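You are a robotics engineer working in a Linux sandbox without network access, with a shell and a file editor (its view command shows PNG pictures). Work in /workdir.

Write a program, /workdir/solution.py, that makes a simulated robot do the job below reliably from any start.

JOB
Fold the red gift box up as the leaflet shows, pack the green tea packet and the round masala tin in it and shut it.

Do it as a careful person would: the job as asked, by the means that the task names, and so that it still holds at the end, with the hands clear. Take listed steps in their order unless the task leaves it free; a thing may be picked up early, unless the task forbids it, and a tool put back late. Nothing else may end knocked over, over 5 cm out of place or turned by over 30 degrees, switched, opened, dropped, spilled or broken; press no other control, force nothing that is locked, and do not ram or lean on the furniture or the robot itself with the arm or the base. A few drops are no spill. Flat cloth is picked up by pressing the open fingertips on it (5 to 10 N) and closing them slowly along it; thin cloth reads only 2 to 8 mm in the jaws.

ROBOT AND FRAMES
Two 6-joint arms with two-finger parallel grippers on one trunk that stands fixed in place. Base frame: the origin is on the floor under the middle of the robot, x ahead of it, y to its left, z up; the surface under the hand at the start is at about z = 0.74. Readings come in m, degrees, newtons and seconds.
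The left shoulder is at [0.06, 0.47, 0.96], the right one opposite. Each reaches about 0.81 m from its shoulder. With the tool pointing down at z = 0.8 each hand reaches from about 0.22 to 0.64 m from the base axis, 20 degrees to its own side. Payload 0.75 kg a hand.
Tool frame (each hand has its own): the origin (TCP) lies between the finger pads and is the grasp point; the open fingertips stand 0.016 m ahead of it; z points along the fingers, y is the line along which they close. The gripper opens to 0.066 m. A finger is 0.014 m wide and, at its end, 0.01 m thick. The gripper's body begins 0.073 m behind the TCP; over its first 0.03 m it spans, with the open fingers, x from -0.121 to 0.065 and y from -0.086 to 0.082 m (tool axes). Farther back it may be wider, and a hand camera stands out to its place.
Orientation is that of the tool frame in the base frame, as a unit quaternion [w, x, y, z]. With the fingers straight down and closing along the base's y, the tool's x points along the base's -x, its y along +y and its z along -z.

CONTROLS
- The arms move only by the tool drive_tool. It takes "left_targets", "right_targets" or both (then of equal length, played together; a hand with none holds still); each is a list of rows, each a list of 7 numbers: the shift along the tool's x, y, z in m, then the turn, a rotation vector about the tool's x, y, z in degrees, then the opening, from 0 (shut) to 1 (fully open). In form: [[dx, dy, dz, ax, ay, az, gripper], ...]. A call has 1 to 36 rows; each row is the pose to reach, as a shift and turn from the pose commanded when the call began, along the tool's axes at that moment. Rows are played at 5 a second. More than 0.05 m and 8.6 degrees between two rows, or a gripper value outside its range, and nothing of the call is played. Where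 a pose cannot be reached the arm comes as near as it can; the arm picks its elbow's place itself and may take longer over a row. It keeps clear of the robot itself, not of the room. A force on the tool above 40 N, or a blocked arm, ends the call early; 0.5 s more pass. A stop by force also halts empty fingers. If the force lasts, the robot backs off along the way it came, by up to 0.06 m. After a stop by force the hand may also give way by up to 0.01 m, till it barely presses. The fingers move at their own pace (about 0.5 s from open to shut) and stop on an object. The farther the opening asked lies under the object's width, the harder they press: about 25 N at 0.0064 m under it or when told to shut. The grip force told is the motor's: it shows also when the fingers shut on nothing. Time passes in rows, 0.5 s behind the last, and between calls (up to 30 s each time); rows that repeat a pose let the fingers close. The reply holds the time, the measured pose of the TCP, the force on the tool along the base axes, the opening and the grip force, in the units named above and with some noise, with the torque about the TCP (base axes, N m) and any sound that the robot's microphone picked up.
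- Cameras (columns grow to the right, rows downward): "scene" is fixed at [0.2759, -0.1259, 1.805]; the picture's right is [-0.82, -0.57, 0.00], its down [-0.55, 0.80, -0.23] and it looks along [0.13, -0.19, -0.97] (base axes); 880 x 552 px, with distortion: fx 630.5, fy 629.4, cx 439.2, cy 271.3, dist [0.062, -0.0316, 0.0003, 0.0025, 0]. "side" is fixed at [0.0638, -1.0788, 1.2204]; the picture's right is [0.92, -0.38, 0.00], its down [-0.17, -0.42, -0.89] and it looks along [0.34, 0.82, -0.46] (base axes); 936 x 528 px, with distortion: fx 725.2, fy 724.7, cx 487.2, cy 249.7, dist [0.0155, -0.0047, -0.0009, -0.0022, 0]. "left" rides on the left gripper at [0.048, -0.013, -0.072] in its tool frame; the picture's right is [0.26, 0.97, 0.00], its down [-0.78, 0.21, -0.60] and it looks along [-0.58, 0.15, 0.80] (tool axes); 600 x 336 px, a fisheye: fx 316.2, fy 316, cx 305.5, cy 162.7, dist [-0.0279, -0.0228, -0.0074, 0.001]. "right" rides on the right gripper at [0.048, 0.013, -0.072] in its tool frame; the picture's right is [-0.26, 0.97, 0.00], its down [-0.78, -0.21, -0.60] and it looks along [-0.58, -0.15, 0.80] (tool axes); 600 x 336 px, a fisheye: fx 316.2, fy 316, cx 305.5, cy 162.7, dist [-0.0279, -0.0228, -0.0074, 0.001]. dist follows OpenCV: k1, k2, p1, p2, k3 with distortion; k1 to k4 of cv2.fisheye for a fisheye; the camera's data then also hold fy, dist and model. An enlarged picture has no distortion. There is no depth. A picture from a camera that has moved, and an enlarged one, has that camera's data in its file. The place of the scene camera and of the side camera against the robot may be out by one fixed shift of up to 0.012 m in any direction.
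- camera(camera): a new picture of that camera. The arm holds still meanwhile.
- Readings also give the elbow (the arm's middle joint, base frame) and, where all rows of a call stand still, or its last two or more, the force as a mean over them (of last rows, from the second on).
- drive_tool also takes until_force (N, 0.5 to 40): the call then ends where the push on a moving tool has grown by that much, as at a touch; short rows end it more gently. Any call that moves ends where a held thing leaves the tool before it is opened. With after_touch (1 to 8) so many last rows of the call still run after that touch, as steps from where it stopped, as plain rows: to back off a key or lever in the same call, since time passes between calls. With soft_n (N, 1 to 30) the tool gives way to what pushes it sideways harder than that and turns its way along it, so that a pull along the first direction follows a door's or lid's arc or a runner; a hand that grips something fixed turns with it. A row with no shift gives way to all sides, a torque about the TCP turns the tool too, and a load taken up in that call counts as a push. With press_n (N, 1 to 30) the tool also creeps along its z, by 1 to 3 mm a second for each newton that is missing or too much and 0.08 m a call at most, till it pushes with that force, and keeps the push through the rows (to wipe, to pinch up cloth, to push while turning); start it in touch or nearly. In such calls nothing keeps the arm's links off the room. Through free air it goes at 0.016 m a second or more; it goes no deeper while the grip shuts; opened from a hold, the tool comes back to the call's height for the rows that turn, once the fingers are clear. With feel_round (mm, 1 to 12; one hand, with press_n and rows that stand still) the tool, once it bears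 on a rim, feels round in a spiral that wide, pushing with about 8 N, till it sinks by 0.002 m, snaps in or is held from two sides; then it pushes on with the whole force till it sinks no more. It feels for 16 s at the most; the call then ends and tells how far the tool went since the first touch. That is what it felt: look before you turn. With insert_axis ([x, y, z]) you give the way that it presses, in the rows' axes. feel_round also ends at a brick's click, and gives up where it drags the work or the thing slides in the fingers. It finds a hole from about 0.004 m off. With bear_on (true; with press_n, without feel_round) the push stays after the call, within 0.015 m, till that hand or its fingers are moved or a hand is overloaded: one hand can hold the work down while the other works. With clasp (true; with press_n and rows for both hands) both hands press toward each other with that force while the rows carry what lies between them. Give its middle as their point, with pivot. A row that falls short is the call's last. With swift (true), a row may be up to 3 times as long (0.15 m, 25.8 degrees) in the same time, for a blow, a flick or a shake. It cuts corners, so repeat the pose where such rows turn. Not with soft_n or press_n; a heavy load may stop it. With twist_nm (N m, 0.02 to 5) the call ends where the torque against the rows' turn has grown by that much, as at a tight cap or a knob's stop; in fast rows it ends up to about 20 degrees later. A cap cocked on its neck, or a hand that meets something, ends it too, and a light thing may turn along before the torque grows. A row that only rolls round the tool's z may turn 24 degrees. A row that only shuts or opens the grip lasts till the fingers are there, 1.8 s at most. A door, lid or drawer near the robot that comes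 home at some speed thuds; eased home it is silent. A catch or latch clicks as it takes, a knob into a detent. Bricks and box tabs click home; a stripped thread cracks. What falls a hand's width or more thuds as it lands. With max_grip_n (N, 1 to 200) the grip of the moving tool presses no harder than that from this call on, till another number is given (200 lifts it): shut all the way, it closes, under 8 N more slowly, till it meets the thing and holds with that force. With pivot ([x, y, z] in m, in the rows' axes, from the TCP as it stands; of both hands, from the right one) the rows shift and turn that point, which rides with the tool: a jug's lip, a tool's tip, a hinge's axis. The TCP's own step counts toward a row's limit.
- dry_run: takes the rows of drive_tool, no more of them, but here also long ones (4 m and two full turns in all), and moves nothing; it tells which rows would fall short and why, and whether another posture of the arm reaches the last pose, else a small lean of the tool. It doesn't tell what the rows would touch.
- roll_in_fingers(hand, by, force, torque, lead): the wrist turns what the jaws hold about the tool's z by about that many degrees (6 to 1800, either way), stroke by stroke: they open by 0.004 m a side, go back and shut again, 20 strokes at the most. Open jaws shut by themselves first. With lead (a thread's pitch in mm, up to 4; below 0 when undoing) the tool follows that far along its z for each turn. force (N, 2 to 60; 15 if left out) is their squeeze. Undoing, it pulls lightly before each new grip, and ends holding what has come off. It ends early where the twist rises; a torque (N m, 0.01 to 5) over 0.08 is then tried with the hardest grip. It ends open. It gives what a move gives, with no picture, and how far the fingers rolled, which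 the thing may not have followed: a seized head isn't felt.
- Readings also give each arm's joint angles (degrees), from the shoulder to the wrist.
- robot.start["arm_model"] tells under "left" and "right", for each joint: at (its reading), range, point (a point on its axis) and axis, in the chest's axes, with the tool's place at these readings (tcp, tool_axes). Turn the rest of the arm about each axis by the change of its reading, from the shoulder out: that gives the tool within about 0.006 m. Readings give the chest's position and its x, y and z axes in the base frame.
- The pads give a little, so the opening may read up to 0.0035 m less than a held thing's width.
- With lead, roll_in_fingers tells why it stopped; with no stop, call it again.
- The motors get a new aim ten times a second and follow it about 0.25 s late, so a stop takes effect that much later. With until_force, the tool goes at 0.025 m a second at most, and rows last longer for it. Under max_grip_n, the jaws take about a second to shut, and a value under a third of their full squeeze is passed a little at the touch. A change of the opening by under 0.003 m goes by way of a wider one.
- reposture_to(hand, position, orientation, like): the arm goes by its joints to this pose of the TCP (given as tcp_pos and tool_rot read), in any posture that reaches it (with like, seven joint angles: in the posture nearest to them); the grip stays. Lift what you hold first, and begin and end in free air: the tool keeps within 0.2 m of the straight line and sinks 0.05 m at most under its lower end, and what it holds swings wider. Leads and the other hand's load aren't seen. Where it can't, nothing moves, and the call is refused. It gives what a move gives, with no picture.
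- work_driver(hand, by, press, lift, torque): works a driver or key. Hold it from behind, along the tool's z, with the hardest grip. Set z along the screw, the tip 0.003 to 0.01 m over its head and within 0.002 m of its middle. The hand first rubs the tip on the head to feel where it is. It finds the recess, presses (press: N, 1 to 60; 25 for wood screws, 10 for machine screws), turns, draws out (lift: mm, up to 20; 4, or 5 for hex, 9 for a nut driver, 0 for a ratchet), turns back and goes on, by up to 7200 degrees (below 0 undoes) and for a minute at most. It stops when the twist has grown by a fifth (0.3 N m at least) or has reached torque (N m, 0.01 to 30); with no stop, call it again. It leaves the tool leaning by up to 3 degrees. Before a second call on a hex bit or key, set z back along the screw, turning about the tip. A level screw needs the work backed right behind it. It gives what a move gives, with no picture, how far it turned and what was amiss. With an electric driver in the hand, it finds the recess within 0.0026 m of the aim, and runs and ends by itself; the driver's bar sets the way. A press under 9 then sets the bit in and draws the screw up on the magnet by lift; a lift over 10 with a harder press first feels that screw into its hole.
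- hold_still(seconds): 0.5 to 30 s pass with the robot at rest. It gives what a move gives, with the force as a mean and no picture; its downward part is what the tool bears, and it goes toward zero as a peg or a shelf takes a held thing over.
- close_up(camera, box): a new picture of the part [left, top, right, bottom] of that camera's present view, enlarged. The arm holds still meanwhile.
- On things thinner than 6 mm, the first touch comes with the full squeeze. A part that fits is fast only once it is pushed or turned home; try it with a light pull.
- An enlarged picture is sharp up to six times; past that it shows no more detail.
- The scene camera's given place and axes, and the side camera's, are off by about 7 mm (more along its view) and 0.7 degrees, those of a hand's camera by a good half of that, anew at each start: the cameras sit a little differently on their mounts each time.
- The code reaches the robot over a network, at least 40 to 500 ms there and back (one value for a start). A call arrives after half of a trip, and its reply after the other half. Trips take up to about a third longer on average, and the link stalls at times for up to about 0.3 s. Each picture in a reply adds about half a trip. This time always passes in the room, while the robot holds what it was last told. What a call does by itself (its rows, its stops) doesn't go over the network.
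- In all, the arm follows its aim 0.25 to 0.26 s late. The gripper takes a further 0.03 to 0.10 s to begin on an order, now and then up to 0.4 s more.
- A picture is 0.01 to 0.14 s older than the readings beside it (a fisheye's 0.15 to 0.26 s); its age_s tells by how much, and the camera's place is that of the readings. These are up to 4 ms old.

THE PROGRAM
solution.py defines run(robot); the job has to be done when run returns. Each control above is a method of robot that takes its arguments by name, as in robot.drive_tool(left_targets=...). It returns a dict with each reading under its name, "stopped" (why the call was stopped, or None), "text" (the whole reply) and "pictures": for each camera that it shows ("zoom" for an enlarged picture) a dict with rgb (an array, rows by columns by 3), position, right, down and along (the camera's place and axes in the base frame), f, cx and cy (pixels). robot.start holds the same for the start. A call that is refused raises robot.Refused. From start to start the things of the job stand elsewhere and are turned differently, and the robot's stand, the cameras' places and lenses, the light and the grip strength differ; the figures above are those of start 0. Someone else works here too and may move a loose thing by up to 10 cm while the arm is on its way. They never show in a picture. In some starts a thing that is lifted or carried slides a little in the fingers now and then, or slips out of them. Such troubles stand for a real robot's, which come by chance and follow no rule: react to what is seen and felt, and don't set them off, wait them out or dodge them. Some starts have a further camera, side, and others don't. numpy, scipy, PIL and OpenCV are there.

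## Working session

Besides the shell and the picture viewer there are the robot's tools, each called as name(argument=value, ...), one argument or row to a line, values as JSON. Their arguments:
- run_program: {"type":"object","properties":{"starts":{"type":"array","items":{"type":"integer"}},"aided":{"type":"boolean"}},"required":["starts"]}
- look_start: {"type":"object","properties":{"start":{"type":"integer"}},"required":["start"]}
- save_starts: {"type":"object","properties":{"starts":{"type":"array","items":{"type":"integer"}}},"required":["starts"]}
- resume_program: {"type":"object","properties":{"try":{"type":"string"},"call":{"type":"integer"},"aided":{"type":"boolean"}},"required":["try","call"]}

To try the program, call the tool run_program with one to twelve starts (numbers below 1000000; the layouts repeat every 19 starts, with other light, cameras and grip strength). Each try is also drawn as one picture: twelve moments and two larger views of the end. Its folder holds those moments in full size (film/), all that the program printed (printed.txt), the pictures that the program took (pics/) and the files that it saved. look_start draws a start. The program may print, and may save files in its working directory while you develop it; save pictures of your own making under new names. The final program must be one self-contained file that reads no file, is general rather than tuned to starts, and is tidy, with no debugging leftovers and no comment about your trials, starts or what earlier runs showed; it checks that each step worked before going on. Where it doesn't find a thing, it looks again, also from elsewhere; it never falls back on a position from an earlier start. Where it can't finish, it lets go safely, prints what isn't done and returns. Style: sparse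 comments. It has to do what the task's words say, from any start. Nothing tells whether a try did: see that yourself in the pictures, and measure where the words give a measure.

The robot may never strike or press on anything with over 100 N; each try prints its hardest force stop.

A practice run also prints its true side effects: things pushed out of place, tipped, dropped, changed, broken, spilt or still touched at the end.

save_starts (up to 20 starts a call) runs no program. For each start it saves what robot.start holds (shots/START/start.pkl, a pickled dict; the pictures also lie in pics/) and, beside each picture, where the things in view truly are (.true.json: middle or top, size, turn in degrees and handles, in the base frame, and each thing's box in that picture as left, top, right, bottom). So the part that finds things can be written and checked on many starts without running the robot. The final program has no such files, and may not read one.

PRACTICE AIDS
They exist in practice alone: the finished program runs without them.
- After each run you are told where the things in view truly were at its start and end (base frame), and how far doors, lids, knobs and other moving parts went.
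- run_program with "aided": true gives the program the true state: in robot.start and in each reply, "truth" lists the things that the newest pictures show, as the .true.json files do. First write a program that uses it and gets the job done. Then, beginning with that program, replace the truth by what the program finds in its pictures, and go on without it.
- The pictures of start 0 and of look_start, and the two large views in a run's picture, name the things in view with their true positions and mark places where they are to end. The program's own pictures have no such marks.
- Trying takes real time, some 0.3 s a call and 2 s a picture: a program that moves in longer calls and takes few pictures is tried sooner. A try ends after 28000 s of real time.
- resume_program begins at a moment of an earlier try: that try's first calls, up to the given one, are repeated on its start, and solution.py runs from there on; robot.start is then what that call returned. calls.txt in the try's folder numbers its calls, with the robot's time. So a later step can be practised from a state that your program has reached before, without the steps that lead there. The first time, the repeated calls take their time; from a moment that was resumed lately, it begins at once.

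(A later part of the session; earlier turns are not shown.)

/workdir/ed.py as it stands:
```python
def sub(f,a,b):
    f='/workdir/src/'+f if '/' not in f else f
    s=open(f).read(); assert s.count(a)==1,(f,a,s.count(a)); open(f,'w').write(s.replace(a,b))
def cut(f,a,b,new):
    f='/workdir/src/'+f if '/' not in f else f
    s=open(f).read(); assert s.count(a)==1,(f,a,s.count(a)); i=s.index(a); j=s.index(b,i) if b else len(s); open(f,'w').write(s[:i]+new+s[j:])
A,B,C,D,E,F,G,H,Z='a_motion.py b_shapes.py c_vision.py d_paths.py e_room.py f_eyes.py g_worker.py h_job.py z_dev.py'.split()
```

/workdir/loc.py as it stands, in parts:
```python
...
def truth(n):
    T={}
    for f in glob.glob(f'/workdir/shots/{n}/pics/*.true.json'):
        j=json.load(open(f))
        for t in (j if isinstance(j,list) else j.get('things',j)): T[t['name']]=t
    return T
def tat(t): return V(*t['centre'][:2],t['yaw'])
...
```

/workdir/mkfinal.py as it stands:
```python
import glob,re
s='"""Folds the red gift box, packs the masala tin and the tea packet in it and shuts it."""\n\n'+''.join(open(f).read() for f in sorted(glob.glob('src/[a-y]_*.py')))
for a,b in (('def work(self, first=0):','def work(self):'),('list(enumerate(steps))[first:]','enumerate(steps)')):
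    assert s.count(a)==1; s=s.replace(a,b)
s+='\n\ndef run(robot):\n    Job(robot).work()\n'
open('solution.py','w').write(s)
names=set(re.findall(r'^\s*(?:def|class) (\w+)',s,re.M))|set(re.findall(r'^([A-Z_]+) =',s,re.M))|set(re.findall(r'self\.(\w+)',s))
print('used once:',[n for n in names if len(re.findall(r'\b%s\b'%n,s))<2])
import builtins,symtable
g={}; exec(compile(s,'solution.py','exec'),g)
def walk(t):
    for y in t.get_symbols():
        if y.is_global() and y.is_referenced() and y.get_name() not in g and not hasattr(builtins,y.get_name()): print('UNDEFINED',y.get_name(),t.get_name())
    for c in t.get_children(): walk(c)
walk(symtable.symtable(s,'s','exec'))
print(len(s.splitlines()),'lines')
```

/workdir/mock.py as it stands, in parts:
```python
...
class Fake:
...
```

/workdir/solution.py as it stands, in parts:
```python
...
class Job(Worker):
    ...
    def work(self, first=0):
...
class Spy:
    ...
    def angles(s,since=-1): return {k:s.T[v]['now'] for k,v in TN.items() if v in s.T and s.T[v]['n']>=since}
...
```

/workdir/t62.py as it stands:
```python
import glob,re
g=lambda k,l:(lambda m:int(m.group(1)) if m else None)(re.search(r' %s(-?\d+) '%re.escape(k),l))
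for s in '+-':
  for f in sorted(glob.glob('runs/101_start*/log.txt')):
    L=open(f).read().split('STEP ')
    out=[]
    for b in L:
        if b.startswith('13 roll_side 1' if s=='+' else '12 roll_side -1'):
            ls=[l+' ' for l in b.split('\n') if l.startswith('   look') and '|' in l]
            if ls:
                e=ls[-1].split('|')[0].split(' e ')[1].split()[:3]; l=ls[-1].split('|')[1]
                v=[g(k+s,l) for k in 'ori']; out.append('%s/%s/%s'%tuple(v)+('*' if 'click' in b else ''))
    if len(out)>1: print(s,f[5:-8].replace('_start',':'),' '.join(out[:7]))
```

run_program(
  starts=[202,83,85,76,78,88],
  aided=true,
)

```text
start 202: the program ran to its end; ended at 1240 s after 577 calls; force stops 0; side effects: tea mailer front is still touched; picture: runs/101_start202/film.png
truly, at the start (base frame, m): red gift box middle [0.376, -0.108, 0.747], turned -92.0 degrees; green tea packet middle [0.475, 0.214, 0.754], turned -148.0 degrees; red gift box inside top [0.38, -0.108, 0.748], turned -92.0 degrees; round masala tin middle [0.279, 0.193, 0.754], turned -99.0 degrees; red gift box front wall middle [0.292, -0.105, 0.747], turned to 0.0 degrees (shut 90.0, open 0.0); red gift box left inner wall middle [0.382, 0.069, 0.747], turned to -0.0 degrees (shut 90.0, open 0.0); red gift box right front ear middle [0.289, -0.213, 0.747], turned to -0.0 degrees (shut 90.0, open 0.0); red gift box right outer wall middle [0.372, -0.223, 0.747], turned to 0.0 degrees (shut 90.0, open 0.0); red gift box left wall top middle [0.381, 0.038, 0.747], turned to -0.0 degrees (shut 90.0, open 0.0); grey work board middle [0.445, -0.136, 0.743], turned -90.0 degrees; red gift box left front ear middle [0.297, 0.003, 0.747], turned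 to -0.0 degrees (shut 90.0, open 0.0); red gift box right wall top middle [0.371, -0.255, 0.747], turned to -0.0 degrees (shut 90.0, open 0.0); red gift box left outer wall middle [0.38, 0.007, 0.747], turned to 0.0 degrees (shut 90.0, open 0.0); red gift box back wall middle [0.461, -0.111, 0.747], turned to -0.0 degrees (shut 90.0, open 0.0); red gift box right back ear middle [0.456, -0.219, 0.747], turned to 0.0 degrees (shut 90.0, open 0.0); red gift box right inner wall middle [0.37, -0.285, 0.747], turned to -0.0 degrees (shut 90.0, open 0.0)
truly, at the end (base frame, m): red gift box middle [0.415, -0.177, 0.747], turned -43.0 degrees; green tea packet middle [0.475, 0.214, 0.754], turned -148.0 degrees; red gift box inside top [0.418, -0.174, 0.748], turned -43.0 degrees; round masala tin middle [0.279, 0.193, 0.754], turned -99.0 degrees; red gift box front wall middle [0.377, -0.218, 0.776], turned to 90.8 degrees (shut 90.0, open 0.0); red gift box left front ear middle [0.333, -0.142, 0.774], turned to 89.5 degrees (shut 90.0, open 0.0); red gift box left wall top middle [0.354, -0.12, 0.805], turned to 87.6 degrees (shut 90.0, open 0.0); red gift box left inner wall middle [0.356, -0.122, 0.777], turned to 91.7 degrees (shut 90.0, open 0.0); red gift box left outer wall middle [0.352, -0.118, 0.776], turned to 89.5 degrees (shut 90.0, open 0.0); red gift box left back ear middle [0.377, -0.095, 0.776], turned to 89.5 degrees (shut 90.0, open 0.0); red gift box right wall top middle [0.476, -0.235, 0.805], turned to 88.7 degrees (shut 90.0, open 0.0); red gift box right front ear middle [0.454, -0.257, 0.774], turned to 89.5 degrees (shut 90.0, open 0.0); red gift box back wall middle [0.455, -0.135, 0.776], turned to 85.2 degrees (shut 90.0, open 0.0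); grey work board middle [0.445, -0.136, 0.743], turned -90.0 degrees; red gift box right outer wall middle [0.477, -0.236, 0.776], turned to 89.5 degrees (shut 90.0, open 0.0); red gift box right inner wall middle [0.474, -0.233, 0.777], turned to 91.0 degrees (shut 90.0, open 0.0)
truly, parts that move: red gift box front wall turns from 90 (shut) to 0 (open) degrees: 0 at the start, -0.2 to 145.6 on the way, 90.8 at the end; red gift box left inner wall turns from 90 (shut) to 0 (open) degrees: -0 at the start, -0.3 to 106.8 on the way, 91.7 at the end; red gift box right front ear turns from 90 (shut) to 0 (open) degrees: -0 at the start, -27.3 to 152.5 on the way, 89.5 at the end; red gift box right outer wall turns from 90 (shut) to 0 (open) degrees: 0 at the start, -0.1 to 90 on the way, 89.5 at the end; red gift box left wall top turns from 90 (shut) to 0 (open) degrees: -0 at the start, -0 to 90.4 on the way, 87.6 at the end; red gift box left front ear turns from 90 (shut) to 0 (open) degrees: -0 at the start, -9.7 to 151.8 on the way, 89.5 at the end; red gift box right wall top turns from 90 (shut) to 0 (open) degrees: -0 at the start, -1.3 to 95.4 on the way, 88.7 at the end; red gift box left outer wall turns from 90 (shut) to 0 (open) degrees: 0 at the start, -0.4 to 90 on the way, 89.5 at the end
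Looking again: it found no way there; nothing moved.

start 83: the program ran to its end; ended at 1198 s after 632 calls; force stops 0; side effects: tea mailer front is still touched; picture: runs/101_start83/film.png
truly, at the start (base frame, m): red gift box middle [0.388, -0.01, 0.747], turned -141.0 degrees; green tea packet middle [0.297, 0.306, 0.754], turned -74.0 degrees; red gift box inside top [0.391, -0.013, 0.748], turned -141.0 degrees; round masala tin middle [0.416, 0.219, 0.754], turned 25.0 degrees; red gift box right outer wall middle [0.299, -0.082, 0.747], turned to 0.0 degrees (shut 90.0, open 0.0); red gift box front wall middle [0.335, 0.056, 0.747], turned to 0.0 degrees (shut 90.0, open 0.0); grey work board middle [0.407, -0.082, 0.743], turned -90.0 degrees; red gift box back wall middle [0.441, -0.076, 0.747], turned to -0.0 degrees (shut 90.0, open 0.0); red gift box right front ear middle [0.252, -0.013, 0.747], turned to -0.0 degrees (shut 90.0, open 0.0); red gift box right wall top middle [0.274, -0.102, 0.747], turned to -0.0 degrees (shut 90.0, open 0.0); red gift box right back ear middle [0.356, -0.143, 0.747], turned to 0.0 degrees (shut 90.0, open 0.0); red gift box left front ear middle [0.42, 0.123, 0.747], turned to -0.0 degrees (shut 90.0, open 0.0); red gift box right inner wall middle [0.25, -0.121, 0.747], turned to -0.0 degrees (shut 90.0, open 0.0); red gift box left outer wall middle [0.477, 0.062, 0.747], turned to 0.0 degrees (shut 90.0, open 0.0); red gift box left back ear middle [0.524, -0.007, 0.747], turned to 0.0 degrees (shut 90.0, open 0.0); red gift box lid middle [0.494, -0.141, 0.747], turned to -0.0 degrees (shut 90.0, open 0.0)
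truly, at the end (base frame, m): red gift box middle [0.422, -0.198, 0.747], turned -52.0 degrees; green tea packet middle [0.297, 0.306, 0.754], turned -74.0 degrees; red gift box inside top [0.425, -0.195, 0.748], turned -52.0 degrees; round masala tin middle [0.416, 0.219, 0.754], turned 25.0 degrees; red gift box front wall middle [0.377, -0.232, 0.776], turned to 89.6 degrees (shut 90.0, open 0.0); red gift box left front ear middle [0.345, -0.151, 0.775], turned to 89.5 degrees (shut 90.0, open 0.0); red gift box left wall top middle [0.37, -0.132, 0.805], turned to 87.8 degrees (shut 90.0, open 0.0); red gift box left inner wall middle [0.372, -0.134, 0.777], turned to 91.4 degrees (shut 90.0, open 0.0); red gift box left outer wall middle [0.368, -0.13, 0.776], turned to 89.5 degrees (shut 90.0, open 0.0); red gift box left back ear middle [0.396, -0.111, 0.776], turned to 89.5 degrees (shut 90.0, open 0.0); red gift box back wall middle [0.467, -0.161, 0.776], turned to 85.4 degrees (shut 90.0, open 0.0); red gift box right front ear middle [0.449, -0.283, 0.775], turned to 89.5 degrees (shut 90.0, open 0.0); red gift box right inner wall middle [0.472, -0.261, 0.777], turned to 91.6 degrees (shut 90.0, open 0.0); red gift box right wall top middle [0.473, -0.263, 0.805], turned to 87.8 degrees (shut 90.0, open 0.0); red gift box lid middle [0.473, -0.157, 0.86], turned to 0.2 degrees (shut 90.0, open 0.0); red gift box right outer wall middle [0.475, -0.265, 0.776], turned to 89.5 degrees (shut 90.0, open 0.0)
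truly, parts that move: red gift box right outer wall turns from 90 (shut) to 0 (open) degrees: 0 at the start, -0.1 to 90.1 on the way, 89.5 at the end; red gift box front wall turns from 90 (shut) to 0 (open) degrees: 0 at the start, -0.1 to 145.3 on the way, 89.6 at the end; red gift box back wall turns from 90 (shut) to 0 (open) degrees: -0 at the start, -0.5 to 145.5 on the way, 85.4 at the end; red gift box right front ear turns from 90 (shut) to 0 (open) degrees: -0 at the start, -25.9 to 151.9 on the way, 89.5 at the end; red gift box right wall top turns from 90 (shut) to 0 (open) degrees: -0 at the start, -1.1 to 96.2 on the way, 87.8 at the end; red gift box right back ear turns from 90 (shut) to 0 (open) degrees: 0 at the start, -26 to 149.3 on the way, 89.5 at the end; red gift box left front ear turns from 90 (shut) to 0 (open) degrees: -0 at the start, -12.1 to 152 on the way, 89.5 at the end; red gift box right inner wall turns from 90 (shut) to 0 (open) degrees: -0 at the start, -0 to 107.6 on the way, 91.6 at the end

start 85: the program ran to its end; ended at 1309 s after 618 calls; force stops 0; side effects: tea mailer front is still touched; picture: runs/101_start85/film.png
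truly, at the start (base frame, m): red gift box middle [0.329, -0.091, 0.747], turned -90.0 degrees; green tea packet middle [0.486, 0.255, 0.754], turned -151.0 degrees; red gift box inside top [0.333, -0.091, 0.748], turned -90.0 degrees; round masala tin middle [0.279, 0.3, 0.754], turned -100.0 degrees; red gift box back wall middle [0.414, -0.091, 0.747], turned to -0.0 degrees (shut 90.0, open 0.0); grey work board middle [0.402, -0.091, 0.743], turned -90.0 degrees; red gift box front wall middle [0.245, -0.09, 0.747], turned to 0.0 degrees (shut 90.0, open 0.0); red gift box right outer wall middle [0.329, -0.206, 0.747], turned to 0.0 degrees (shut 90.0, open 0.0); red gift box left outer wall middle [0.33, 0.024, 0.747], turned to 0.0 degrees (shut 90.0, open 0.0); red gift box right back ear middle [0.412, -0.199, 0.747], turned to 0.0 degrees (shut 90.0, open 0.0); red gift box left back ear middle [0.413, 0.017, 0.747], turned to 0.0 degrees (shut 90.0, open 0.0); red gift box right front ear middle [0.245, -0.199, 0.747], turned to -0.0 degrees (shut 90.0, open 0.0); red gift box right wall top middle [0.328, -0.237, 0.747], turned to -0.0 degrees (shut 90.0, open 0.0); red gift box left front ear middle [0.246, 0.018, 0.747], turned to -0.0 degrees (shut 90.0, open 0.0); red gift box left wall top middle [0.33, 0.055, 0.747], turned to -0.0 degrees (shut 90.0, open 0.0); red gift box left inner wall middle [0.33, 0.086, 0.747], turned to -0.0 degrees (shut 90.0, open 0.0)
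truly, at the end (base frame, m): red gift box middle [0.417, -0.181, 0.747], turned -53.0 degrees; green tea packet middle [0.486, 0.255, 0.754], turned -151.0 degrees; red gift box inside top [0.42, -0.178, 0.748], turned -53.0 degrees; round masala tin middle [0.279, 0.3, 0.754], turned -100.0 degrees; red gift box front wall middle [0.373, -0.215, 0.776], turned to 89.9 degrees (shut 90.0, open 0.0); red gift box left front ear middle [0.341, -0.133, 0.774], turned to 89.5 degrees (shut 90.0, open 0.0); red gift box left wall top middle [0.366, -0.114, 0.805], turned to 88.3 degrees (shut 90.0, open 0.0); red gift box left inner wall middle [0.368, -0.116, 0.777], turned to 90.9 degrees (shut 90.0, open 0.0); red gift box left outer wall middle [0.365, -0.112, 0.776], turned to 89.5 degrees (shut 90.0, open 0.0); red gift box left back ear middle [0.393, -0.094, 0.777], turned to 89.5 degrees (shut 90.0, open 0.0); grey work board middle [0.402, -0.091, 0.743], turned -90.0 degrees; red gift box back wall middle [0.464, -0.145, 0.776], turned to 85.0 degrees (shut 90.0, open 0.0); red gift box right front ear middle [0.443, -0.266, 0.774], turned to 89.5 degrees (shut 90.0, open 0.0); red gift box right inner wall middle [0.467, -0.245, 0.777], turned to 91.0 degrees (shut 90.0, open 0.0); red gift box right wall top middle [0.468, -0.247, 0.805], turned to 89.3 degrees (shut 90.0, open 0.0); red gift box right outer wall middle [0.469, -0.249, 0.776], turned to 89.6 degrees (shut 90.0, open 0.0)
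truly, parts that move: red gift box back wall turns from 90 (shut) to 0 (open) degrees: -0 at the start, -0.2 to 145.4 on the way, 85 at the end; red gift box front wall turns from 90 (shut) to 0 (open) degrees: 0 at the start, -0.4 to 145.3 on the way, 89.9 at the end; red gift box right outer wall turns from 90 (shut) to 0 (open) degrees: 0 at the start, -0.1 to 90.1 on the way, 89.6 at the end; red gift box left outer wall turns from 90 (shut) to 0 (open) degrees: 0 at the start, -0.1 to 90.3 on the way, 89.5 at the end; red gift box right back ear turns from 90 (shut) to 0 (open) degrees: 0 at the start, -25.5 to 148.1 on the way, 89.5 at the end; red gift box left back ear turns from 90 (shut) to 0 (open) degrees: 0 at the start, -10.8 to 146.8 on the way, 89.5 at the end; red gift box right front ear turns from 90 (shut) to 0 (open) degrees: -0 at the start, -27.7 to 151.9 on the way, 89.5 at the end; red gift box right wall top turns from 90 (shut) to 0 (open) degrees: -0 at the start, -1.2 to 94.3 on the way, 89.3 at the end

start 76: the program ran to its end; ended at 1258 s after 659 calls; force stops 0; side effects: tea mailer front is still touched; picture: runs/101_start76/film.png
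truly, at the start (base frame, m): red gift box middle [0.369, -0.361, 0.747], turned 130.0 degrees; green tea packet middle [0.541, -0.13, 0.754], turned 113.0 degrees; red gift box inside top [0.366, -0.363, 0.748], turned 130.0 degrees; round masala tin middle [0.395, -0.047, 0.754], turned 16.0 degrees; red gift box back wall middle [0.304, -0.416, 0.747], turned to -0.0 degrees (shut 90.0, open 0.0); grey work board middle [0.31, -0.402, 0.743], turned -135.0 degrees; red gift box right back ear middle [0.236, -0.332, 0.747], turned to 0.0 degrees (shut 90.0, open 0.0); red gift box lid middle [0.24, -0.47, 0.747], turned to -0.0 degrees (shut 90.0, open 0.0); red gift box right lid wing middle [0.175, -0.395, 0.747], turned to 0.0 degrees (shut 90.0, open 0.0); red gift box right outer wall middle [0.295, -0.273, 0.747], turned to 0.0 degrees (shut 90.0, open 0.0); red gift box left back ear middle [0.375, -0.497, 0.747], turned to 0.0 degrees (shut 90.0, open 0.0); red gift box right wall top middle [0.275, -0.249, 0.747], turned to -0.0 degrees (shut 90.0, open 0.0); red gift box left lid wing middle [0.303, -0.546, 0.747], turned to 0.0 degrees (shut 90.0, open 0.0); red gift box right inner wall middle [0.255, -0.225, 0.747], turned to -0.0 degrees (shut 90.0, open 0.0); red gift box tuck flap middle [0.179, -0.522, 0.747], turned to -0.0 degrees (shut 90.0, open 0.0); red gift box right front ear middle [0.364, -0.224, 0.747], turned to -0.0 degrees (shut 90.0, open 0.0)
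truly, at the end (base frame, m): red gift box middle [0.405, -0.162, 0.747], turned -44.0 degrees; green tea packet middle [0.164, -0.786, 0.754], turned -1.0 degrees; red gift box inside top [0.407, -0.159, 0.748], turned -44.0 degrees; round masala tin middle [0.27, -0.68, 0.754], turned 76.0 degrees; red gift box front wall middle [0.365, -0.202, 0.776], turned to 90.0 degrees (shut 90.0, open 0.0); red gift box left front ear middle [0.323, -0.126, 0.774], turned to 89.5 degrees (shut 90.0, open 0.0); red gift box left wall top middle [0.344, -0.103, 0.805], turned to 89.1 degrees (shut 90.0, open 0.0); red gift box left inner wall middle [0.347, -0.105, 0.777], turned to 90.2 degrees (shut 90.0, open 0.0); red gift box left outer wall middle [0.343, -0.102, 0.776], turned to 89.5 degrees (shut 90.0, open 0.0); red gift box left back ear middle [0.368, -0.079, 0.776], turned to 89.5 degrees (shut 90.0, open 0.0); red gift box back wall middle [0.445, -0.12, 0.776], turned to 85.2 degrees (shut 90.0, open 0.0); red gift box right front ear middle [0.442, -0.242, 0.774], turned to 89.5 degrees (shut 90.0, open 0.0); red gift box right inner wall middle [0.462, -0.218, 0.777], turned to 90.5 degrees (shut 90.0, open 0.0); red gift box right wall top middle [0.464, -0.22, 0.805], turned to 88.8 degrees (shut 90.0, open 0.0); red gift box right outer wall middle [0.466, -0.222, 0.776], turned to 89.5 degrees (shut 90.0, open 0.0); red gift box lid middle [0.45, -0.115, 0.86], turned to -0.1 degrees (shut 90.0, open 0.0)
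truly, parts that move: red gift box back wall turns from 90 (shut) to 0 (open) degrees: -0 at the start, -0.2 to 145.5 on the way, 85.2 at the end; red gift box right back ear turns from 90 (shut) to 0 (open) degrees: 0 at the start, -26.3 to 150.4 on the way, 89.5 at the end; red gift box lid turns from 90 (shut) to 0 (open) degrees: -0 at the start, -0.1 to 0.9 on the way, -0.1 at the end; red gift box right lid wing turns from 90 (shut) to 0 (open) degrees: 0 at the start, 0 to 0.9 on the way, 0.6 at the end; red gift box right outer wall turns from 90 (shut) to 0 (open) degrees: 0 at the start, -0.1 to 89.9 on the way, 89.5 at the end; red gift box left back ear turns from 90 (shut) to 0 (open) degrees: 0 at the start, -12 to 148.7 on the way, 89.5 at the end; red gift box right wall top turns from 90 (shut) to 0 (open) degrees: -0 at the start, -0 to 97.1 on the way, 88.8 at the end; red gift box left lid wing turns from 90 (shut) to 0 (open) degrees: 0 at the start, 0 to 1.3 on the way, 1.2 at the end

start 78: the program ran to its end; ended at 1129 s after 583 calls; force stops 0; side effects: tea mailer front is still touched; picture: runs/101_start78/film.png
truly, at the start (base frame, m): red gift box middle [0.325, -0.111, 0.747], turned -90.0 degrees; green tea packet middle [0.382, 0.158, 0.754], turned 99.0 degrees; red gift box inside top [0.329, -0.111, 0.748], turned -90.0 degrees; round masala tin middle [0.373, 0.263, 0.754], turned -116.0 degrees; red gift box back wall middle [0.411, -0.111, 0.747], turned to -0.0 degrees (shut 90.0, open 0.0); red gift box left inner wall middle [0.325, 0.066, 0.747], turned to -0.0 degrees (shut 90.0, open 0.0); grey work board middle [0.398, -0.111, 0.743], turned -90.0 degrees; red gift box front wall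 middle [0.241, -0.112, 0.747], turned to 0.0 degrees (shut 90.0, open 0.0); red gift box right outer wall middle [0.326, -0.226, 0.747], turned to 0.0 degrees (shut 90.0, open 0.0); red gift box left wall top middle [0.325, 0.035, 0.747], turned to -0.0 degrees (shut 90.0, open 0.0); red gift box right back ear middle [0.409, -0.219, 0.747], turned to 0.0 degrees (shut 90.0, open 0.0); red gift box right front ear middle [0.243, -0.22, 0.747], turned to -0.0 degrees (shut 90.0, open 0.0); red gift box left outer wall middle [0.325, 0.004, 0.747], turned to 0.0 degrees (shut 90.0, open 0.0); red gift box right wall top middle [0.326, -0.257, 0.747], turned to -0.0 degrees (shut 90.0, open 0.0); red gift box left back ear middle [0.408, -0.003, 0.747], turned to 0.0 degrees (shut 90.0, open 0.0); red gift box left front ear middle [0.242, -0.003, 0.747], turned to -0.0 degrees (shut 90.0, open 0.0)
truly, at the end (base frame, m): red gift box middle [0.427, -0.2, 0.747], turned -52.0 degrees; green tea packet middle [0.382, 0.158, 0.754], turned 99.0 degrees; red gift box inside top [0.43, -0.197, 0.748], turned -52.0 degrees; round masala tin middle [0.373, 0.263, 0.754], turned -116.0 degrees; red gift box front wall middle [0.383, -0.234, 0.776], turned to 91.1 degrees (shut 90.0, open 0.0); red gift box left front ear middle [0.351, -0.153, 0.774], turned to 89.5 degrees (shut 90.0, open 0.0); red gift box left wall top middle [0.375, -0.134, 0.805], turned to 88.3 degrees (shut 90.0, open 0.0); red gift box left inner wall middle [0.377, -0.136, 0.777], turned to 91.0 degrees (shut 90.0, open 0.0); red gift box left outer wall middle [0.374, -0.132, 0.776], turned to 89.5 degrees (shut 90.0, open 0.0); red gift box left back ear middle [0.401, -0.113, 0.776], turned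 to 89.5 degrees (shut 90.0, open 0.0); grey work board middle [0.398, -0.111, 0.743], turned -90.0 degrees; red gift box back wall middle [0.473, -0.164, 0.776], turned to 85.7 degrees (shut 90.0, open 0.0); red gift box right front ear middle [0.454, -0.285, 0.774], turned to 89.5 degrees (shut 90.0, open 0.0); red gift box right inner wall middle [0.477, -0.264, 0.776], turned to 89.8 degrees (shut 90.0, open 0.0); red gift box right wall top middle [0.478, -0.266, 0.805], turned to 90.5 degrees (shut 90.0, open 0.0); red gift box lid middle [0.478, -0.16, 0.86], turned to -0.2 degrees (shut 90.0, open 0.0)
truly, parts that move: red gift box back wall turns from 90 (shut) to 0 (open) degrees: -0 at the start, -0.2 to 145.7 on the way, 85.7 at the end; red gift box left inner wall turns from 90 (shut) to 0 (open) degrees: -0 at the start, -0 to 107.6 on the way, 91 at the end; red gift box front wall turns from 90 (shut) to 0 (open) degrees: 0 at the start, -0.5 to 145.6 on the way, 91.1 at the end; red gift box right outer wall turns from 90 (shut) to 0 (open) degrees: 0 at the start, -0.1 to 89.8 on the way, 89.6 at the end; red gift box left wall top turns from 90 (shut) to 0 (open) degrees: -0 at the start, -1 to 99.9 on the way, 88.3 at the end; red gift box right back ear turns from 90 (shut) to 0 (open) degrees: 0 at the start, -26.7 to 150.3 on the way, 89.5 at the end; red gift box right front ear turns from 90 (shut) to 0 (open) degrees: -0 at the start, -27 to 152 on the way, 89.5 at the end; red gift box left outer wall turns from 90 (shut) to 0 (open) degrees: 0 at the start, -0.1 to 89.8 on the way, 89.5 at the end

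start 88: the program ran to its end; ended at 1185 s after 610 calls; force stops 0; side effects: tea mailer front is still touched; picture: runs/101_start88/film.png
truly, at the start (base frame, m): red gift box middle [0.376, -0.108, 0.747], turned -92.0 degrees; green tea packet middle [0.475, 0.214, 0.754], turned -148.0 degrees; red gift box inside top [0.38, -0.108, 0.748], turned -92.0 degrees; round masala tin middle [0.279, 0.193, 0.754], turned -99.0 degrees; red gift box right outer wall middle [0.372, -0.223, 0.747], turned to 0.0 degrees (shut 90.0, open 0.0); red gift box right wall top middle [0.371, -0.255, 0.747], turned to -0.0 degrees (shut 90.0, open 0.0); red gift box right back ear middle [0.456, -0.219, 0.747], turned to 0.0 degrees (shut 90.0, open 0.0); red gift box right front ear middle [0.289, -0.213, 0.747], turned to -0.0 degrees (shut 90.0, open 0.0); grey work board middle [0.445, -0.136, 0.743], turned -90.0 degrees; red gift box right inner wall middle [0.37, -0.285, 0.747], turned to -0.0 degrees (shut 90.0, open 0.0); red gift box back wall middle [0.461, -0.111, 0.747], turned to -0.0 degrees (shut 90.0, open 0.0); red gift box front wall middle [0.292, -0.105, 0.747], turned to 0.0 degrees (shut 90.0, open 0.0); red gift box right lid wing middle [0.543, -0.213, 0.747], turned to 0.0 degrees (shut 90.0, open 0.0); red gift box lid middle [0.545, -0.114, 0.747], turned to -0.0 degrees (shut 90.0, open 0.0); red gift box left outer wall middle [0.38, 0.007, 0.747], turned to 0.0 degrees (shut 90.0, open 0.0); red gift box left back ear middle [0.463, -0.003, 0.747], turned to 0.0 degrees (shut 90.0, open 0.0)
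truly, at the end (base frame, m): red gift box middle [0.414, -0.179, 0.747], turned -45.0 degrees; green tea packet middle [0.475, 0.214, 0.754], turned -149.0 degrees; red gift box inside top [0.417, -0.176, 0.748], turned -45.0 degrees; round masala tin middle [0.279, 0.193, 0.754], turned -99.0 degrees; red gift box front wall middle [0.375, -0.219, 0.776], turned to 90.2 degrees (shut 90.0, open 0.0); red gift box left front ear middle [0.332, -0.143, 0.774], turned to 89.5 degrees (shut 90.0, open 0.0); red gift box left wall top middle [0.354, -0.12, 0.805], turned to 88.4 degrees (shut 90.0, open 0.0); red gift box left inner wall middle [0.356, -0.122, 0.777], turned to 90.9 degrees (shut 90.0, open 0.0); red gift box left outer wall middle [0.353, -0.119, 0.776], turned to 89.5 degrees (shut 90.0, open 0.0); red gift box left back ear middle [0.378, -0.096, 0.776], turned to 89.5 degrees (shut 90.0, open 0.0); red gift box back wall middle [0.455, -0.137, 0.776], turned to 85.3 degrees (shut 90.0, open 0.0); grey work board middle [0.445, -0.136, 0.743], turned -90.0 degrees; red gift box right front ear middle [0.452, -0.26, 0.774], turned to 89.5 degrees (shut 90.0, open 0.0); red gift box right inner wall middle [0.472, -0.236, 0.777], turned to 90.7 degrees (shut 90.0, open 0.0); red gift box right wall top middle [0.474, -0.238, 0.805], turned to 88.6 degrees (shut 90.0, open 0.0); red gift box right outer wall middle [0.475, -0.239, 0.776], turned to 89.5 degrees (shut 90.0, open 0.0)
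truly, parts that move: red gift box right outer wall turns from 90 (shut) to 0 (open) degrees: 0 at the start, -0.1 to 90.1 on the way, 89.5 at the end; red gift box right wall top turns from 90 (shut) to 0 (open) degrees: -0 at the start, -1.1 to 91.7 on the way, 88.6 at the end; red gift box right back ear turns from 90 (shut) to 0 (open) degrees: 0 at the start, -27.2 to 148.3 on the way, 89.5 at the end; red gift box right front ear turns from 90 (shut) to 0 (open) degrees: -0 at the start, -27.3 to 152.1 on the way, 89.5 at the end; red gift box right inner wall turns from 90 (shut) to 0 (open) degrees: -0 at the start, -0.1 to 106.3 on the way, 90.7 at the end; red gift box back wall turns from 90 (shut) to 0 (open) degrees: -0 at the start, -0.2 to 145.8 on the way, 85.3 at the end; red gift box front wall turns from 90 (shut) to 0 (open) degrees: 0 at the start, -0.6 to 145.8 on the way, 90.2 at the end; red gift box right lid wing turns from 90 (shut) to 0 (open) degrees: 0 at the start, 0 to 0.6 on the way, 0.4 at the end
```

```bash
cd /workdir; sed -i 's#runs/0\[89\]\[0-9\]_start#runs/101_start#' t62.py; python3 t62.py; grep -H "TROUBLE\|REFUSED\|STOP\|TEXT.*reach" runs/101_start*/log.txt | cut -c1-230; sed -n '/STEP 13/,$p' runs/101_start202/log.txt | cut -c1-170; for s in 202 83 85 76 78 88; do n=$(grep "heard: click" runs/101_start$s/log.txt | tail -1 | awk '{print $2}'); echo start $s click $n; awk -v n=$n '$1>=n-5 && $1<=n' runs/101_start$s/trace.txt | grep " r 36\| r 5 " | cut -c1-100; done; diff -r src src_bak_0620
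```

```text
+ 101:202 29/None/23 43/48/18 90/89/91*
+ 101:76 30/None/23 42/44/22 90/89/90*
+ 101:78 32/None/22 43/50/16 90/90/90*
+ 101:83 28/None/22 44/48/18 90/88/92*
+ 101:85 30/None/23 42/47/19 90/89/91*
+ 101:88 29/None/23 42/40/23 90/89/91*
- 101:202 29/None/24 44/45/17 90/88/92*
- 101:76 28/None/22 43/49/16 90/90/91*
- 101:78 29/None/23 42/49/18 90/89/92*
- 101:83 28/None/24 44/48/17 90/88/92*
- 101:85 30/None/24 43/46/17 90/89/91*
- 101:88 29/None/24 43/48/16 90/89/91*
runs/101_start202/log.txt:  REFUSED 245 reposture_to it found no way there; nothing moved
runs/101_start202/log.txt:  TROUBLE 245 it found no way there; nothing moved ['crease_side', 'to_side', 'bring', 'slide', 'slide']
STEP 13 roll_side 1 call 487 t1032
   look 494 t1048 562/618 e 0.3 -0.3 -0.1  | f86 b85 fe+89 be+87 i+22 fe-90 be-90 o-90 r-88 i-92
   thing 495 mas 120 0 score 0.77 err [-0.1 -0.2  0. ]
   thing 495 tea 120 0 score 0.99 err [ 0.5 -0.5 -1.1]
  slide 495 right [ 28. -59.  38.] 0 [   0.393   -0.14  -269.928] [   0.42   -0.18 -405.  ]
   glance 499 t1064 343/377 e 0.7 -0.4 -0.1  
   look 511 t1088 488/543 e -1.0 0.3 0.2  | f86 b85 fe+89 be+87 i+22 fe-90 be-90 o-90 r-88 i-92
  slid off by [ 3.7 -0.2  0.4]
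   glance 516 t1104 249/317 e -1.3 -1.2 0.2  
   glance 527 t1120 339/404 e -1.0 -0.6 -0.1  
   look 541 t1147 381/445 e -0.6 -0.3 0.3  | f90 b85 fe+89 be+87 o+29 i+23 fe-90 be-90 o-90 r-88 i-92
STEP 13 roll_side 1 call 541 t1147
   glance 545 t1159 338/376 e -0.9 -1.1 0.3  
   look 556 t1189 378/435 e -1.4 -0.9 0.4 r+-6 i++7  | f91 b85 fe+89 be+88 o+43 r+48 i+18 fe-90 be-90 o-90 r-88 i-92
STEP 13 roll_side 1 call 556 t1189
   glance 561 t1207 288/325 e -0.7 -1.1 0.5 r+-7 i++7  
  TEXT 568 heard: click, click
   look 576 t1239 297/320 e -1.3 -0.4 -0.5  | f91 b85 fe+90 be+90 o+90 r+89 i+91 fe-90 be-90 o-90 r-88 i-92
STEP 13 roll_side 1 call 576 t1239
HALT
END 576 t1239 f91 b85 fe+90 be+90 o+90 r+89 i+91 fe-90 be-90 o-90 r-88 i-92
start 202 click 568
564 1218 r 36 F 2 1 3 w36.4/1 z26.3 f91 b85 fe+90 be+90 o+89 r+95 i+45 fe-90 be-90 o-90 r-88 i-92 [0
565 1221 r 5 F -3 -2 2 w19.5/0 z12.2 f91 b85 fe+90 be+89 o+89 r+79 i+91 fe-90 be-90 o-90 r-88 i-92 [
start 83 click 624
620 1182 r 36 F -3 -1 3 w36.0/0 z27.2 f90 b85 fe+90 be+89 o+89 r+96 i+43 fe-90 be-90 o-90 r-88 i-91 
621 1184 r 5 F -3 0 2 w19.0/2 z14.3 f90 b85 fe+90 be+90 o+90 r+96 i+69 fe-90 be-90 o-90 r-88 i-91 [0
start 85 click 610
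606 1285 r 36 F 0 1 3 w35.9/0 z26.8 f90 b85 fe+90 be+89 o+89 r+94 i+45 fe-90 be-90 o-90 r-88 i-91 [0
607 1287 r 5 F -6 -2 3 w18.5/4 z13.8 f90 b85 fe+90 be+90 o+90 r+93 i+72 fe-90 be-90 o-90 r-88 i-91 [
start 76 click 651
647 1242 r 36 F 2 1 2 w35.8/1 z27.6 f90 b85 fe+89 be+89 o+88 r+92 i+48 fe-90 be-90 o-90 r-89 i-90 [0
648 1244 r 5 F -7 -4 5 w19.1/2 z14.5 f90 b85 fe+90 be+91 o+90 r+97 i+67 fe-90 be-90 o-90 r-89 i-90 [
start 78 click 575
571 1113 r 36 F 1 1 2 w37.2/0 z24.5 f91 b85 fe+90 be+89 o+89 r+98 i+42 fe-90 be-90 o-90 r-88 i-91 [0
572 1114 r 5 F -8 -3 7 w20.0/4 z12.2 f91 b86 fe+90 be+90 o+90 r+100 i+64 fe-90 be-90 o-90 r-88 i-91 
start 88 click 603
599 1168 r 36 F 1 2 2 w39.6/0 z31.9 f90 b85 fe+89 be+89 o+88 r+90 i+44 fe-90 be-90 o-90 r-88 i-91 [0
diff -r src/d_paths.py src_bak_0620/d_paths.py
149c149
<         x, z = V(86, 1) + 57.9 * V(cosd(outer), sind(outer)) + (short + 4 * sind(skew)) * V(cosd(a), sind(a))
---
>         x, z = V(86, 1) + 57.9 * V(cosd(outer), sind(outer)) + (short + 7 * sind(skew)) * V(cosd(a), sind(a))
diff -r src/h_job.py src_bak_0620/h_job.py
234c234
<         elif self.tries["rim", s] < (bend < 55) + (bend < 80) + (bend < 80 and s > 0):
---
>         elif self.tries["rim", s] < (bend < 55) + (bend < 75):
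```

```bash
cd /workdir; export OMP_NUM_THREADS=1; python3 - <<'E'
from ed import *
sub(H,'(bend < 55) + (bend < 80) + (bend < 80 and s > 0):','sum(int(bend < enough) for enough in (75, 62)):')
E
python3 mkfinal.py; cp solution.py final_0800.py; diff solution.py final_0620.py
cat > t63.py <<'E'
import sys; n=int(sys.argv[1]); sys.argv=['x','-v']
import mock
from mock import *
mock.UPTO='pack'
class M(Mock):
    def break_rim(s,side):
        s.out+=' BREAK'; super().break_rim(side)
        s.angles.update({('outer',side):np.float64(43),('rim',side):np.float64(38 if not s.tries['rim',side] else 46),('inner',side):np.float64(22 if not s.tries['rim',side] else 12)})
r=Fake(n); j=M(r); j.T={**truth(n%19+19*(n<19)),**truth(n)}; j.at=tat(j.T['red gift box']); j.room.board=tat(j.T['grey work board']); j.eyes.view=lambda *a,**k: None
j.work()
E
(timeout 110 python3 t63.py 12 2>&1 | tail -4 > /tmp/m0 & timeout 110 python3 t63.py 1 2>&1 | tail -4 > /tmp/m1; wait); cut -c1-220 /tmp/m0 /tmp/m1; tail -4 solution.py
```

```text
used once: ['run']
UNDEFINED panel top
UNDEFINED k top
UNDEFINED a top
2331 lines
901c901
<         x, z = V(86, 1) + 57.9 * V(cosd(outer), sind(outer)) + (short + 4 * sind(skew)) * V(cosd(a), sind(a))
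---
>         x, z = V(86, 1) + 57.9 * V(cosd(outer), sind(outer)) + (short + 7 * sind(skew)) * V(cosd(a), sind(a))
2028c2028
<         elif self.tries["rim", s] < sum(int(bend < enough) for enough in (75, 62)):
---
>         elif self.tries["rim", s] < (bend < 55) + (bend < 75):
   fold_ear front -1 sim 39 cpu 1  L
   roll_side -1 sim 156 cpu 4  L BREAK L BREAK L L
   roll_side 1 sim 214 cpu 15  L [r[ 28. -59.] [ 0.42 -0.16 -405. ]] L L BREAK L BREAK L L
Stopped: end. Not done: packing the tin, making room for the tea, packing the tea, the left wing, the right wing, the tuck flap, shutting the lid.
   fold_ear front -1 sim 39 cpu 1  L
   roll_side -1 sim 156 cpu 4  L BREAK L BREAK L L
   roll_side 1 sim 210 cpu 14  L [r[ 28. -59.] [ 0.42 -0.16 -405. ]] L L BREAK L BREAK L L
Stopped: end. Not done: packing the tin, making room for the tea, packing the tea, the left wing, the right wing, the tuck flap, shutting the lid.


def run(robot):
    Job(robot).work()
```

run_program(
  starts=[212,213,214,215,216,217,218,219,220,221],
)

```text
start 212: the program ran to its end; ended at 1768 s after 904 calls; force stops 0; side effects: none; picture: runs/102_start212/film.png
truly, at the start (base frame, m): red gift box middle [0.384, -0.132, 0.747], turned -90.0 degrees; green tea packet middle [0.422, 0.133, 0.754], turned -43.0 degrees; red gift box inside top [0.388, -0.132, 0.748], turned -90.0 degrees; round masala tin middle [0.309, 0.208, 0.754], turned 61.0 degrees; red gift box front wall middle [0.299, -0.132, 0.747], turned to 0.0 degrees (shut 90.0, open 0.0); red gift box right front ear middle [0.301, -0.24, 0.747], turned to -0.0 degrees (shut 90.0, open 0.0); red gift box right outer wall middle [0.384, -0.247, 0.747], turned to 0.0 degrees (shut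 90.0, open 0.0); red gift box left front ear middle [0.301, -0.024, 0.747], turned to -0.0 degrees (shut 90.0, open 0.0); red gift box left outer wall middle [0.384, -0.017, 0.747], turned to 0.0 degrees (shut 90.0, open 0.0); grey work board middle [0.457, -0.132, 0.743], turned -90.0 degrees; red gift box back wall middle [0.469, -0.132, 0.747], turned to -0.0 degrees (shut 90.0, open 0.0); red gift box right wall top middle [0.384, -0.278, 0.747], turned to -0.0 degrees (shut 90.0, open 0.0); red gift box left inner wall middle [0.384, 0.045, 0.747], turned to -0.0 degrees (shut 90.0, open 0.0); red gift box left wall top middle [0.384, 0.014, 0.747], turned to -0.0 degrees (shut 90.0, open 0.0); red gift box right back ear middle [0.467, -0.24, 0.747], turned to 0.0 degrees (shut 90.0, open 0.0); red gift box right inner wall middle [0.384, -0.309, 0.747], turned to -0.0 degrees (shut 90.0, open 0.0)
truly, at the end (base frame, m): red gift box middle [0.395, -0.164, 0.747], turned -86.0 degrees; green tea packet middle [0.397, -0.14, 0.756], turned -177.0 degrees; red gift box inside top [0.399, -0.164, 0.748], turned -86.0 degrees; round masala tin middle [0.416, -0.205, 0.756], turned 156.0 degrees; red gift box right wall top middle [0.4, -0.248, 0.805], turned to 89.5 degrees (shut 90.0, open 0.0); red gift box right front ear middle [0.369, -0.25, 0.774], turned to 89.5 degrees (shut 90.0, open 0.0); red gift box right outer wall middle [0.4, -0.25, 0.776], turned to 89.5 degrees (shut 90.0, open 0.0); red gift box right inner wall middle [0.4, -0.245, 0.777], turned to 89.7 degrees (shut 90.0, open 0.0); red gift box right lid wing middle [0.405, -0.24, 0.781], turned to 92.6 degrees (shut 90.0, open 0.0); red gift box right back ear middle [0.434, -0.245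, 0.776], turned to 89.5 degrees (shut 90.0, open 0.0); red gift box lid middle [0.401, -0.164, 0.803], turned to 96.6 degrees (shut 90.0, open 0.0); red gift box front wall middle [0.339, -0.168, 0.776], turned to 90.0 degrees (shut 90.0, open 0.0); red gift box tuck flap middle [0.343, -0.167, 0.776], turned to 82.4 degrees (shut 90.0, open 0.0); red gift box back wall middle [0.453, -0.16, 0.776], turned to 85.0 degrees (shut 90.0, open 0.0); red gift box left wall top middle [0.389, -0.08, 0.805], turned to 86.3 degrees (shut 90.0, open 0.0)
truly, parts that move: red gift box front wall turns from 90 (shut) to 0 (open) degrees: 0 at the start, -0.2 to 145.5 on the way, 90 at the end; red gift box right front ear turns from 90 (shut) to 0 (open) degrees: -0 at the start, -26 to 150.2 on the way, 89.5 at the end; red gift box right outer wall turns from 90 (shut) to 0 (open) degrees: 0 at the start, -0.2 to 90.2 on the way, 89.5 at the end; red gift box left front ear turns from 90 (shut) to 0 (open) degrees: -0 at the start, -10.3 to 152.3 on the way, 89.5 at the end; red gift box left outer wall turns from 90 (shut) to 0 (open) degrees: 0 at the start, -0.1 to 89.9 on the way, 89.5 at the end; red gift box back wall turns from 90 (shut) to 0 (open) degrees: -0 at the start, -0.2 to 145.3 on the way, 85 at the end; red gift box right wall top turns from 90 (shut) to 0 (open) degrees: -0 at the start, -1.2 to 93.4 on the way, 89.5 at the end; red gift box left inner wall turns from 90 (shut) to 0 (open) degrees: -0 at the start, -0.1 to 107.9 on the way, 92.9 at the end
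Looking again: the round masala tin is not in the hand.
Looking again: the round masala tin is not in the hand.

start 213: the program ran to its end; ended at 1478 s after 786 calls; force stops 0; side effects: none; picture: runs/102_start213/film.png
truly, at the start (base frame, m): red gift box middle [0.424, -0.071, 0.747], turned -140.0 degrees; green tea packet middle [0.298, 0.289, 0.754], turned -88.0 degrees; red gift box inside top [0.426, -0.074, 0.748], turned -140.0 degrees; round masala tin middle [0.539, 0.296, 0.754], turned 106.0 degrees; red gift box right front ear middle [0.287, -0.078, 0.747], turned to -0.0 degrees (shut 90.0, open 0.0); red gift box right outer wall middle [0.336, -0.146, 0.747], turned to 0.0 degrees (shut 90.0, open 0.0); red gift box right wall top middle [0.312, -0.166, 0.747], turned to -0.0 degrees (shut 90.0, open 0.0); red gift box front wall middle [0.369, -0.007, 0.747], turned to 0.0 degrees (shut 90.0, open 0.0); red gift box right inner wall middle [0.289, -0.186, 0.747], turned to -0.0 degrees (shut 90.0, open 0.0); red gift box right back ear middle [0.396, -0.205, 0.747], turned to 0.0 degrees (shut 90.0, open 0.0); red gift box back wall middle [0.479, -0.136, 0.747], turned to -0.0 degrees (shut 90.0, open 0.0); grey work board middle [0.453, -0.004, 0.743], turned -91.0 degrees; red gift box left front ear middle [0.452, 0.062, 0.747], turned to -0.0 degrees (shut 90.0, open 0.0); red gift box left outer wall middle [0.511, 0.004, 0.747], turned to 0.0 degrees (shut 90.0, open 0.0); red gift box right lid wing middle [0.459, -0.265, 0.747], turned to 0.0 degrees (shut 90.0, open 0.0); red gift box left back ear middle [0.56, -0.064, 0.747], turned to 0.0 degrees (shut 90.0, open 0.0)
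truly, at the end (base frame, m): red gift box middle [0.386, -0.165, 0.747], turned -96.0 degrees; green tea packet middle [0.394, -0.143, 0.756], turned 176.0 degrees; red gift box inside top [0.39, -0.166, 0.748], turned -96.0 degrees; round masala tin middle [0.4, -0.214, 0.756], turned 171.0 degrees; red gift box right wall top middle [0.377, -0.249, 0.805], turned to 89.7 degrees (shut 90.0, open 0.0); red gift box right front ear middle [0.345, -0.245, 0.776], turned to 89.5 degrees (shut 90.0, open 0.0); red gift box right outer wall middle [0.377, -0.251, 0.776], turned to 89.5 degrees (shut 90.0, open 0.0); red gift box right inner wall middle [0.378, -0.246, 0.777], turned to 89.5 degrees (shut 90.0, open 0.0); red gift box right lid wing middle [0.384, -0.243, 0.781], turned to 91.2 degrees (shut 90.0, open 0.0); red gift box right back ear middle [0.411, -0.252, 0.777], turned to 89.4 degrees (shut 90.0, open 0.0); red gift box lid middle [0.393, -0.166, 0.803], turned to 97.9 degrees (shut 90.0, open 0.0); red gift box front wall middle [0.329, -0.159, 0.776], turned to 86.9 degrees (shut 90.0, open 0.0); red gift box tuck flap middle [0.335, -0.16, 0.775], turned to 80.9 degrees (shut 90.0, open 0.0); red gift box back wall middle [0.445, -0.171, 0.776], turned to 84.3 degrees (shut 90.0, open 0.0)
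truly, parts that move: red gift box right front ear turns from 90 (shut) to 0 (open) degrees: -0 at the start, -26.4 to 151.8 on the way, 89.5 at the end; red gift box right outer wall turns from 90 (shut) to 0 (open) degrees: 0 at the start, -0.1 to 90 on the way, 89.5 at the end; red gift box right wall top turns from 90 (shut) to 0 (open) degrees: -0 at the start, -0.7 to 92.1 on the way, 89.7 at the end; red gift box front wall turns from 90 (shut) to 0 (open) degrees: 0 at the start, 0 to 145.3 on the way, 86.9 at the end; red gift box right inner wall turns from 90 (shut) to 0 (open) degrees: -0 at the start, -0 to 107.5 on the way, 89.5 at the end; red gift box right back ear turns from 90 (shut) to 0 (open) degrees: 0 at the start, -25.9 to 147 on the way, 89.4 at the end; red gift box back wall turns from 90 (shut) to 0 (open) degrees: -0 at the start, -0.7 to 145.1 on the way, 84.3 at the end; red gift box left front ear turns from 90 (shut) to 0 (open) degrees: -0 at the start, -9.6 to 152.1 on the way, 89.5 at the end

start 214: the program ran to its end; ended at 1746 s after 896 calls; force stops 0; side effects: none; picture: runs/102_start214/film.png
truly, at the start (base frame, m): red gift box middle [0.374, -0.143, 0.747], turned -131.0 degrees; green tea packet middle [0.484, 0.201, 0.754], turned 13.0 degrees; red gift box inside top [0.377, -0.146, 0.748], turned -131.0 degrees; round masala tin middle [0.381, 0.235, 0.754], turned -171.0 degrees; red gift box left front ear middle [0.382, -0.007, 0.747], turned to -0.0 degrees (shut 90.0, open 0.0); red gift box left inner wall middle [0.49, -0.009, 0.747], turned to -0.0 degrees (shut 90.0, open 0.0); red gift box left wall top middle [0.47, -0.033, 0.747], turned to -0.0 degrees (shut 90.0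, open 0.0); red gift box left outer wall middle [0.449, -0.056, 0.747], turned to 0.0 degrees (shut 90.0, open 0.0); grey work board middle [0.407, -0.082, 0.743], turned -90.0 degrees; red gift box front wall middle [0.31, -0.087, 0.747], turned to 0.0 degrees (shut 90.0, open 0.0); red gift box right outer wall middle [0.299, -0.23, 0.747], turned to 0.0 degrees (shut 90.0, open 0.0); red gift box right front ear middle [0.24, -0.17, 0.747], turned to -0.0 degrees (shut 90.0, open 0.0); red gift box right wall top middle [0.278, -0.253, 0.747], turned to -0.0 degrees (shut 90.0, open 0.0); red gift box left back ear middle [0.508, -0.116, 0.747], turned to 0.0 degrees (shut 90.0, open 0.0); red gift box right inner wall middle [0.258, -0.277, 0.747], turned to -0.0 degrees (shut 90.0, open 0.0); red gift box right back ear middle [0.366, -0.279, 0.747], turned to 0.0 degrees (shut 90.0, open 0.0)
truly, at the end (base frame, m): red gift box middle [0.363, -0.021, 0.747], turned -83.0 degrees; green tea packet middle [0.484, 0.201, 0.754], turned 13.0 degrees; red gift box inside top [0.367, -0.021, 0.748], turned -83.0 degrees; round masala tin middle [0.379, -0.032, 0.756], turned -78.0 degrees; red gift box left lid wing middle [0.414, 0.085, 0.861], turned to 1.0 degrees (shut 90.0, open 0.0); red gift box right lid wing middle [0.438, -0.112, 0.861], turned to 0.8 degrees (shut 90.0, open 0.0); red gift box left wall top middle [0.352, 0.062, 0.805], turned to 87.8 degrees (shut 90.0, open 0.0); red gift box right wall top middle [0.373, -0.104, 0.805], turned to 87.4 degrees (shut 90.0, open 0.0); red gift box left outer wall middle [0.352, 0.064, 0.776], turned to 89.5 degrees (shut 90.0, open 0.0); red gift box left front ear middle [0.322, 0.058, 0.774], turned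 to 89.5 degrees (shut 90.0, open 0.0); red gift box left back ear middle [0.386, 0.066, 0.776], turned to 89.5 degrees (shut 90.0, open 0.0); red gift box left inner wall middle [0.353, 0.059, 0.777], turned to 91.4 degrees (shut 90.0, open 0.0); red gift box right front ear middle [0.342, -0.108, 0.774], turned to 89.5 degrees (shut 90.0, open 0.0); red gift box right outer wall middle [0.373, -0.107, 0.776], turned to 89.6 degrees (shut 90.0, open 0.0); red gift box right inner wall middle [0.372, -0.102, 0.777], turned to 92.8 degrees (shut 90.0, open 0.0)
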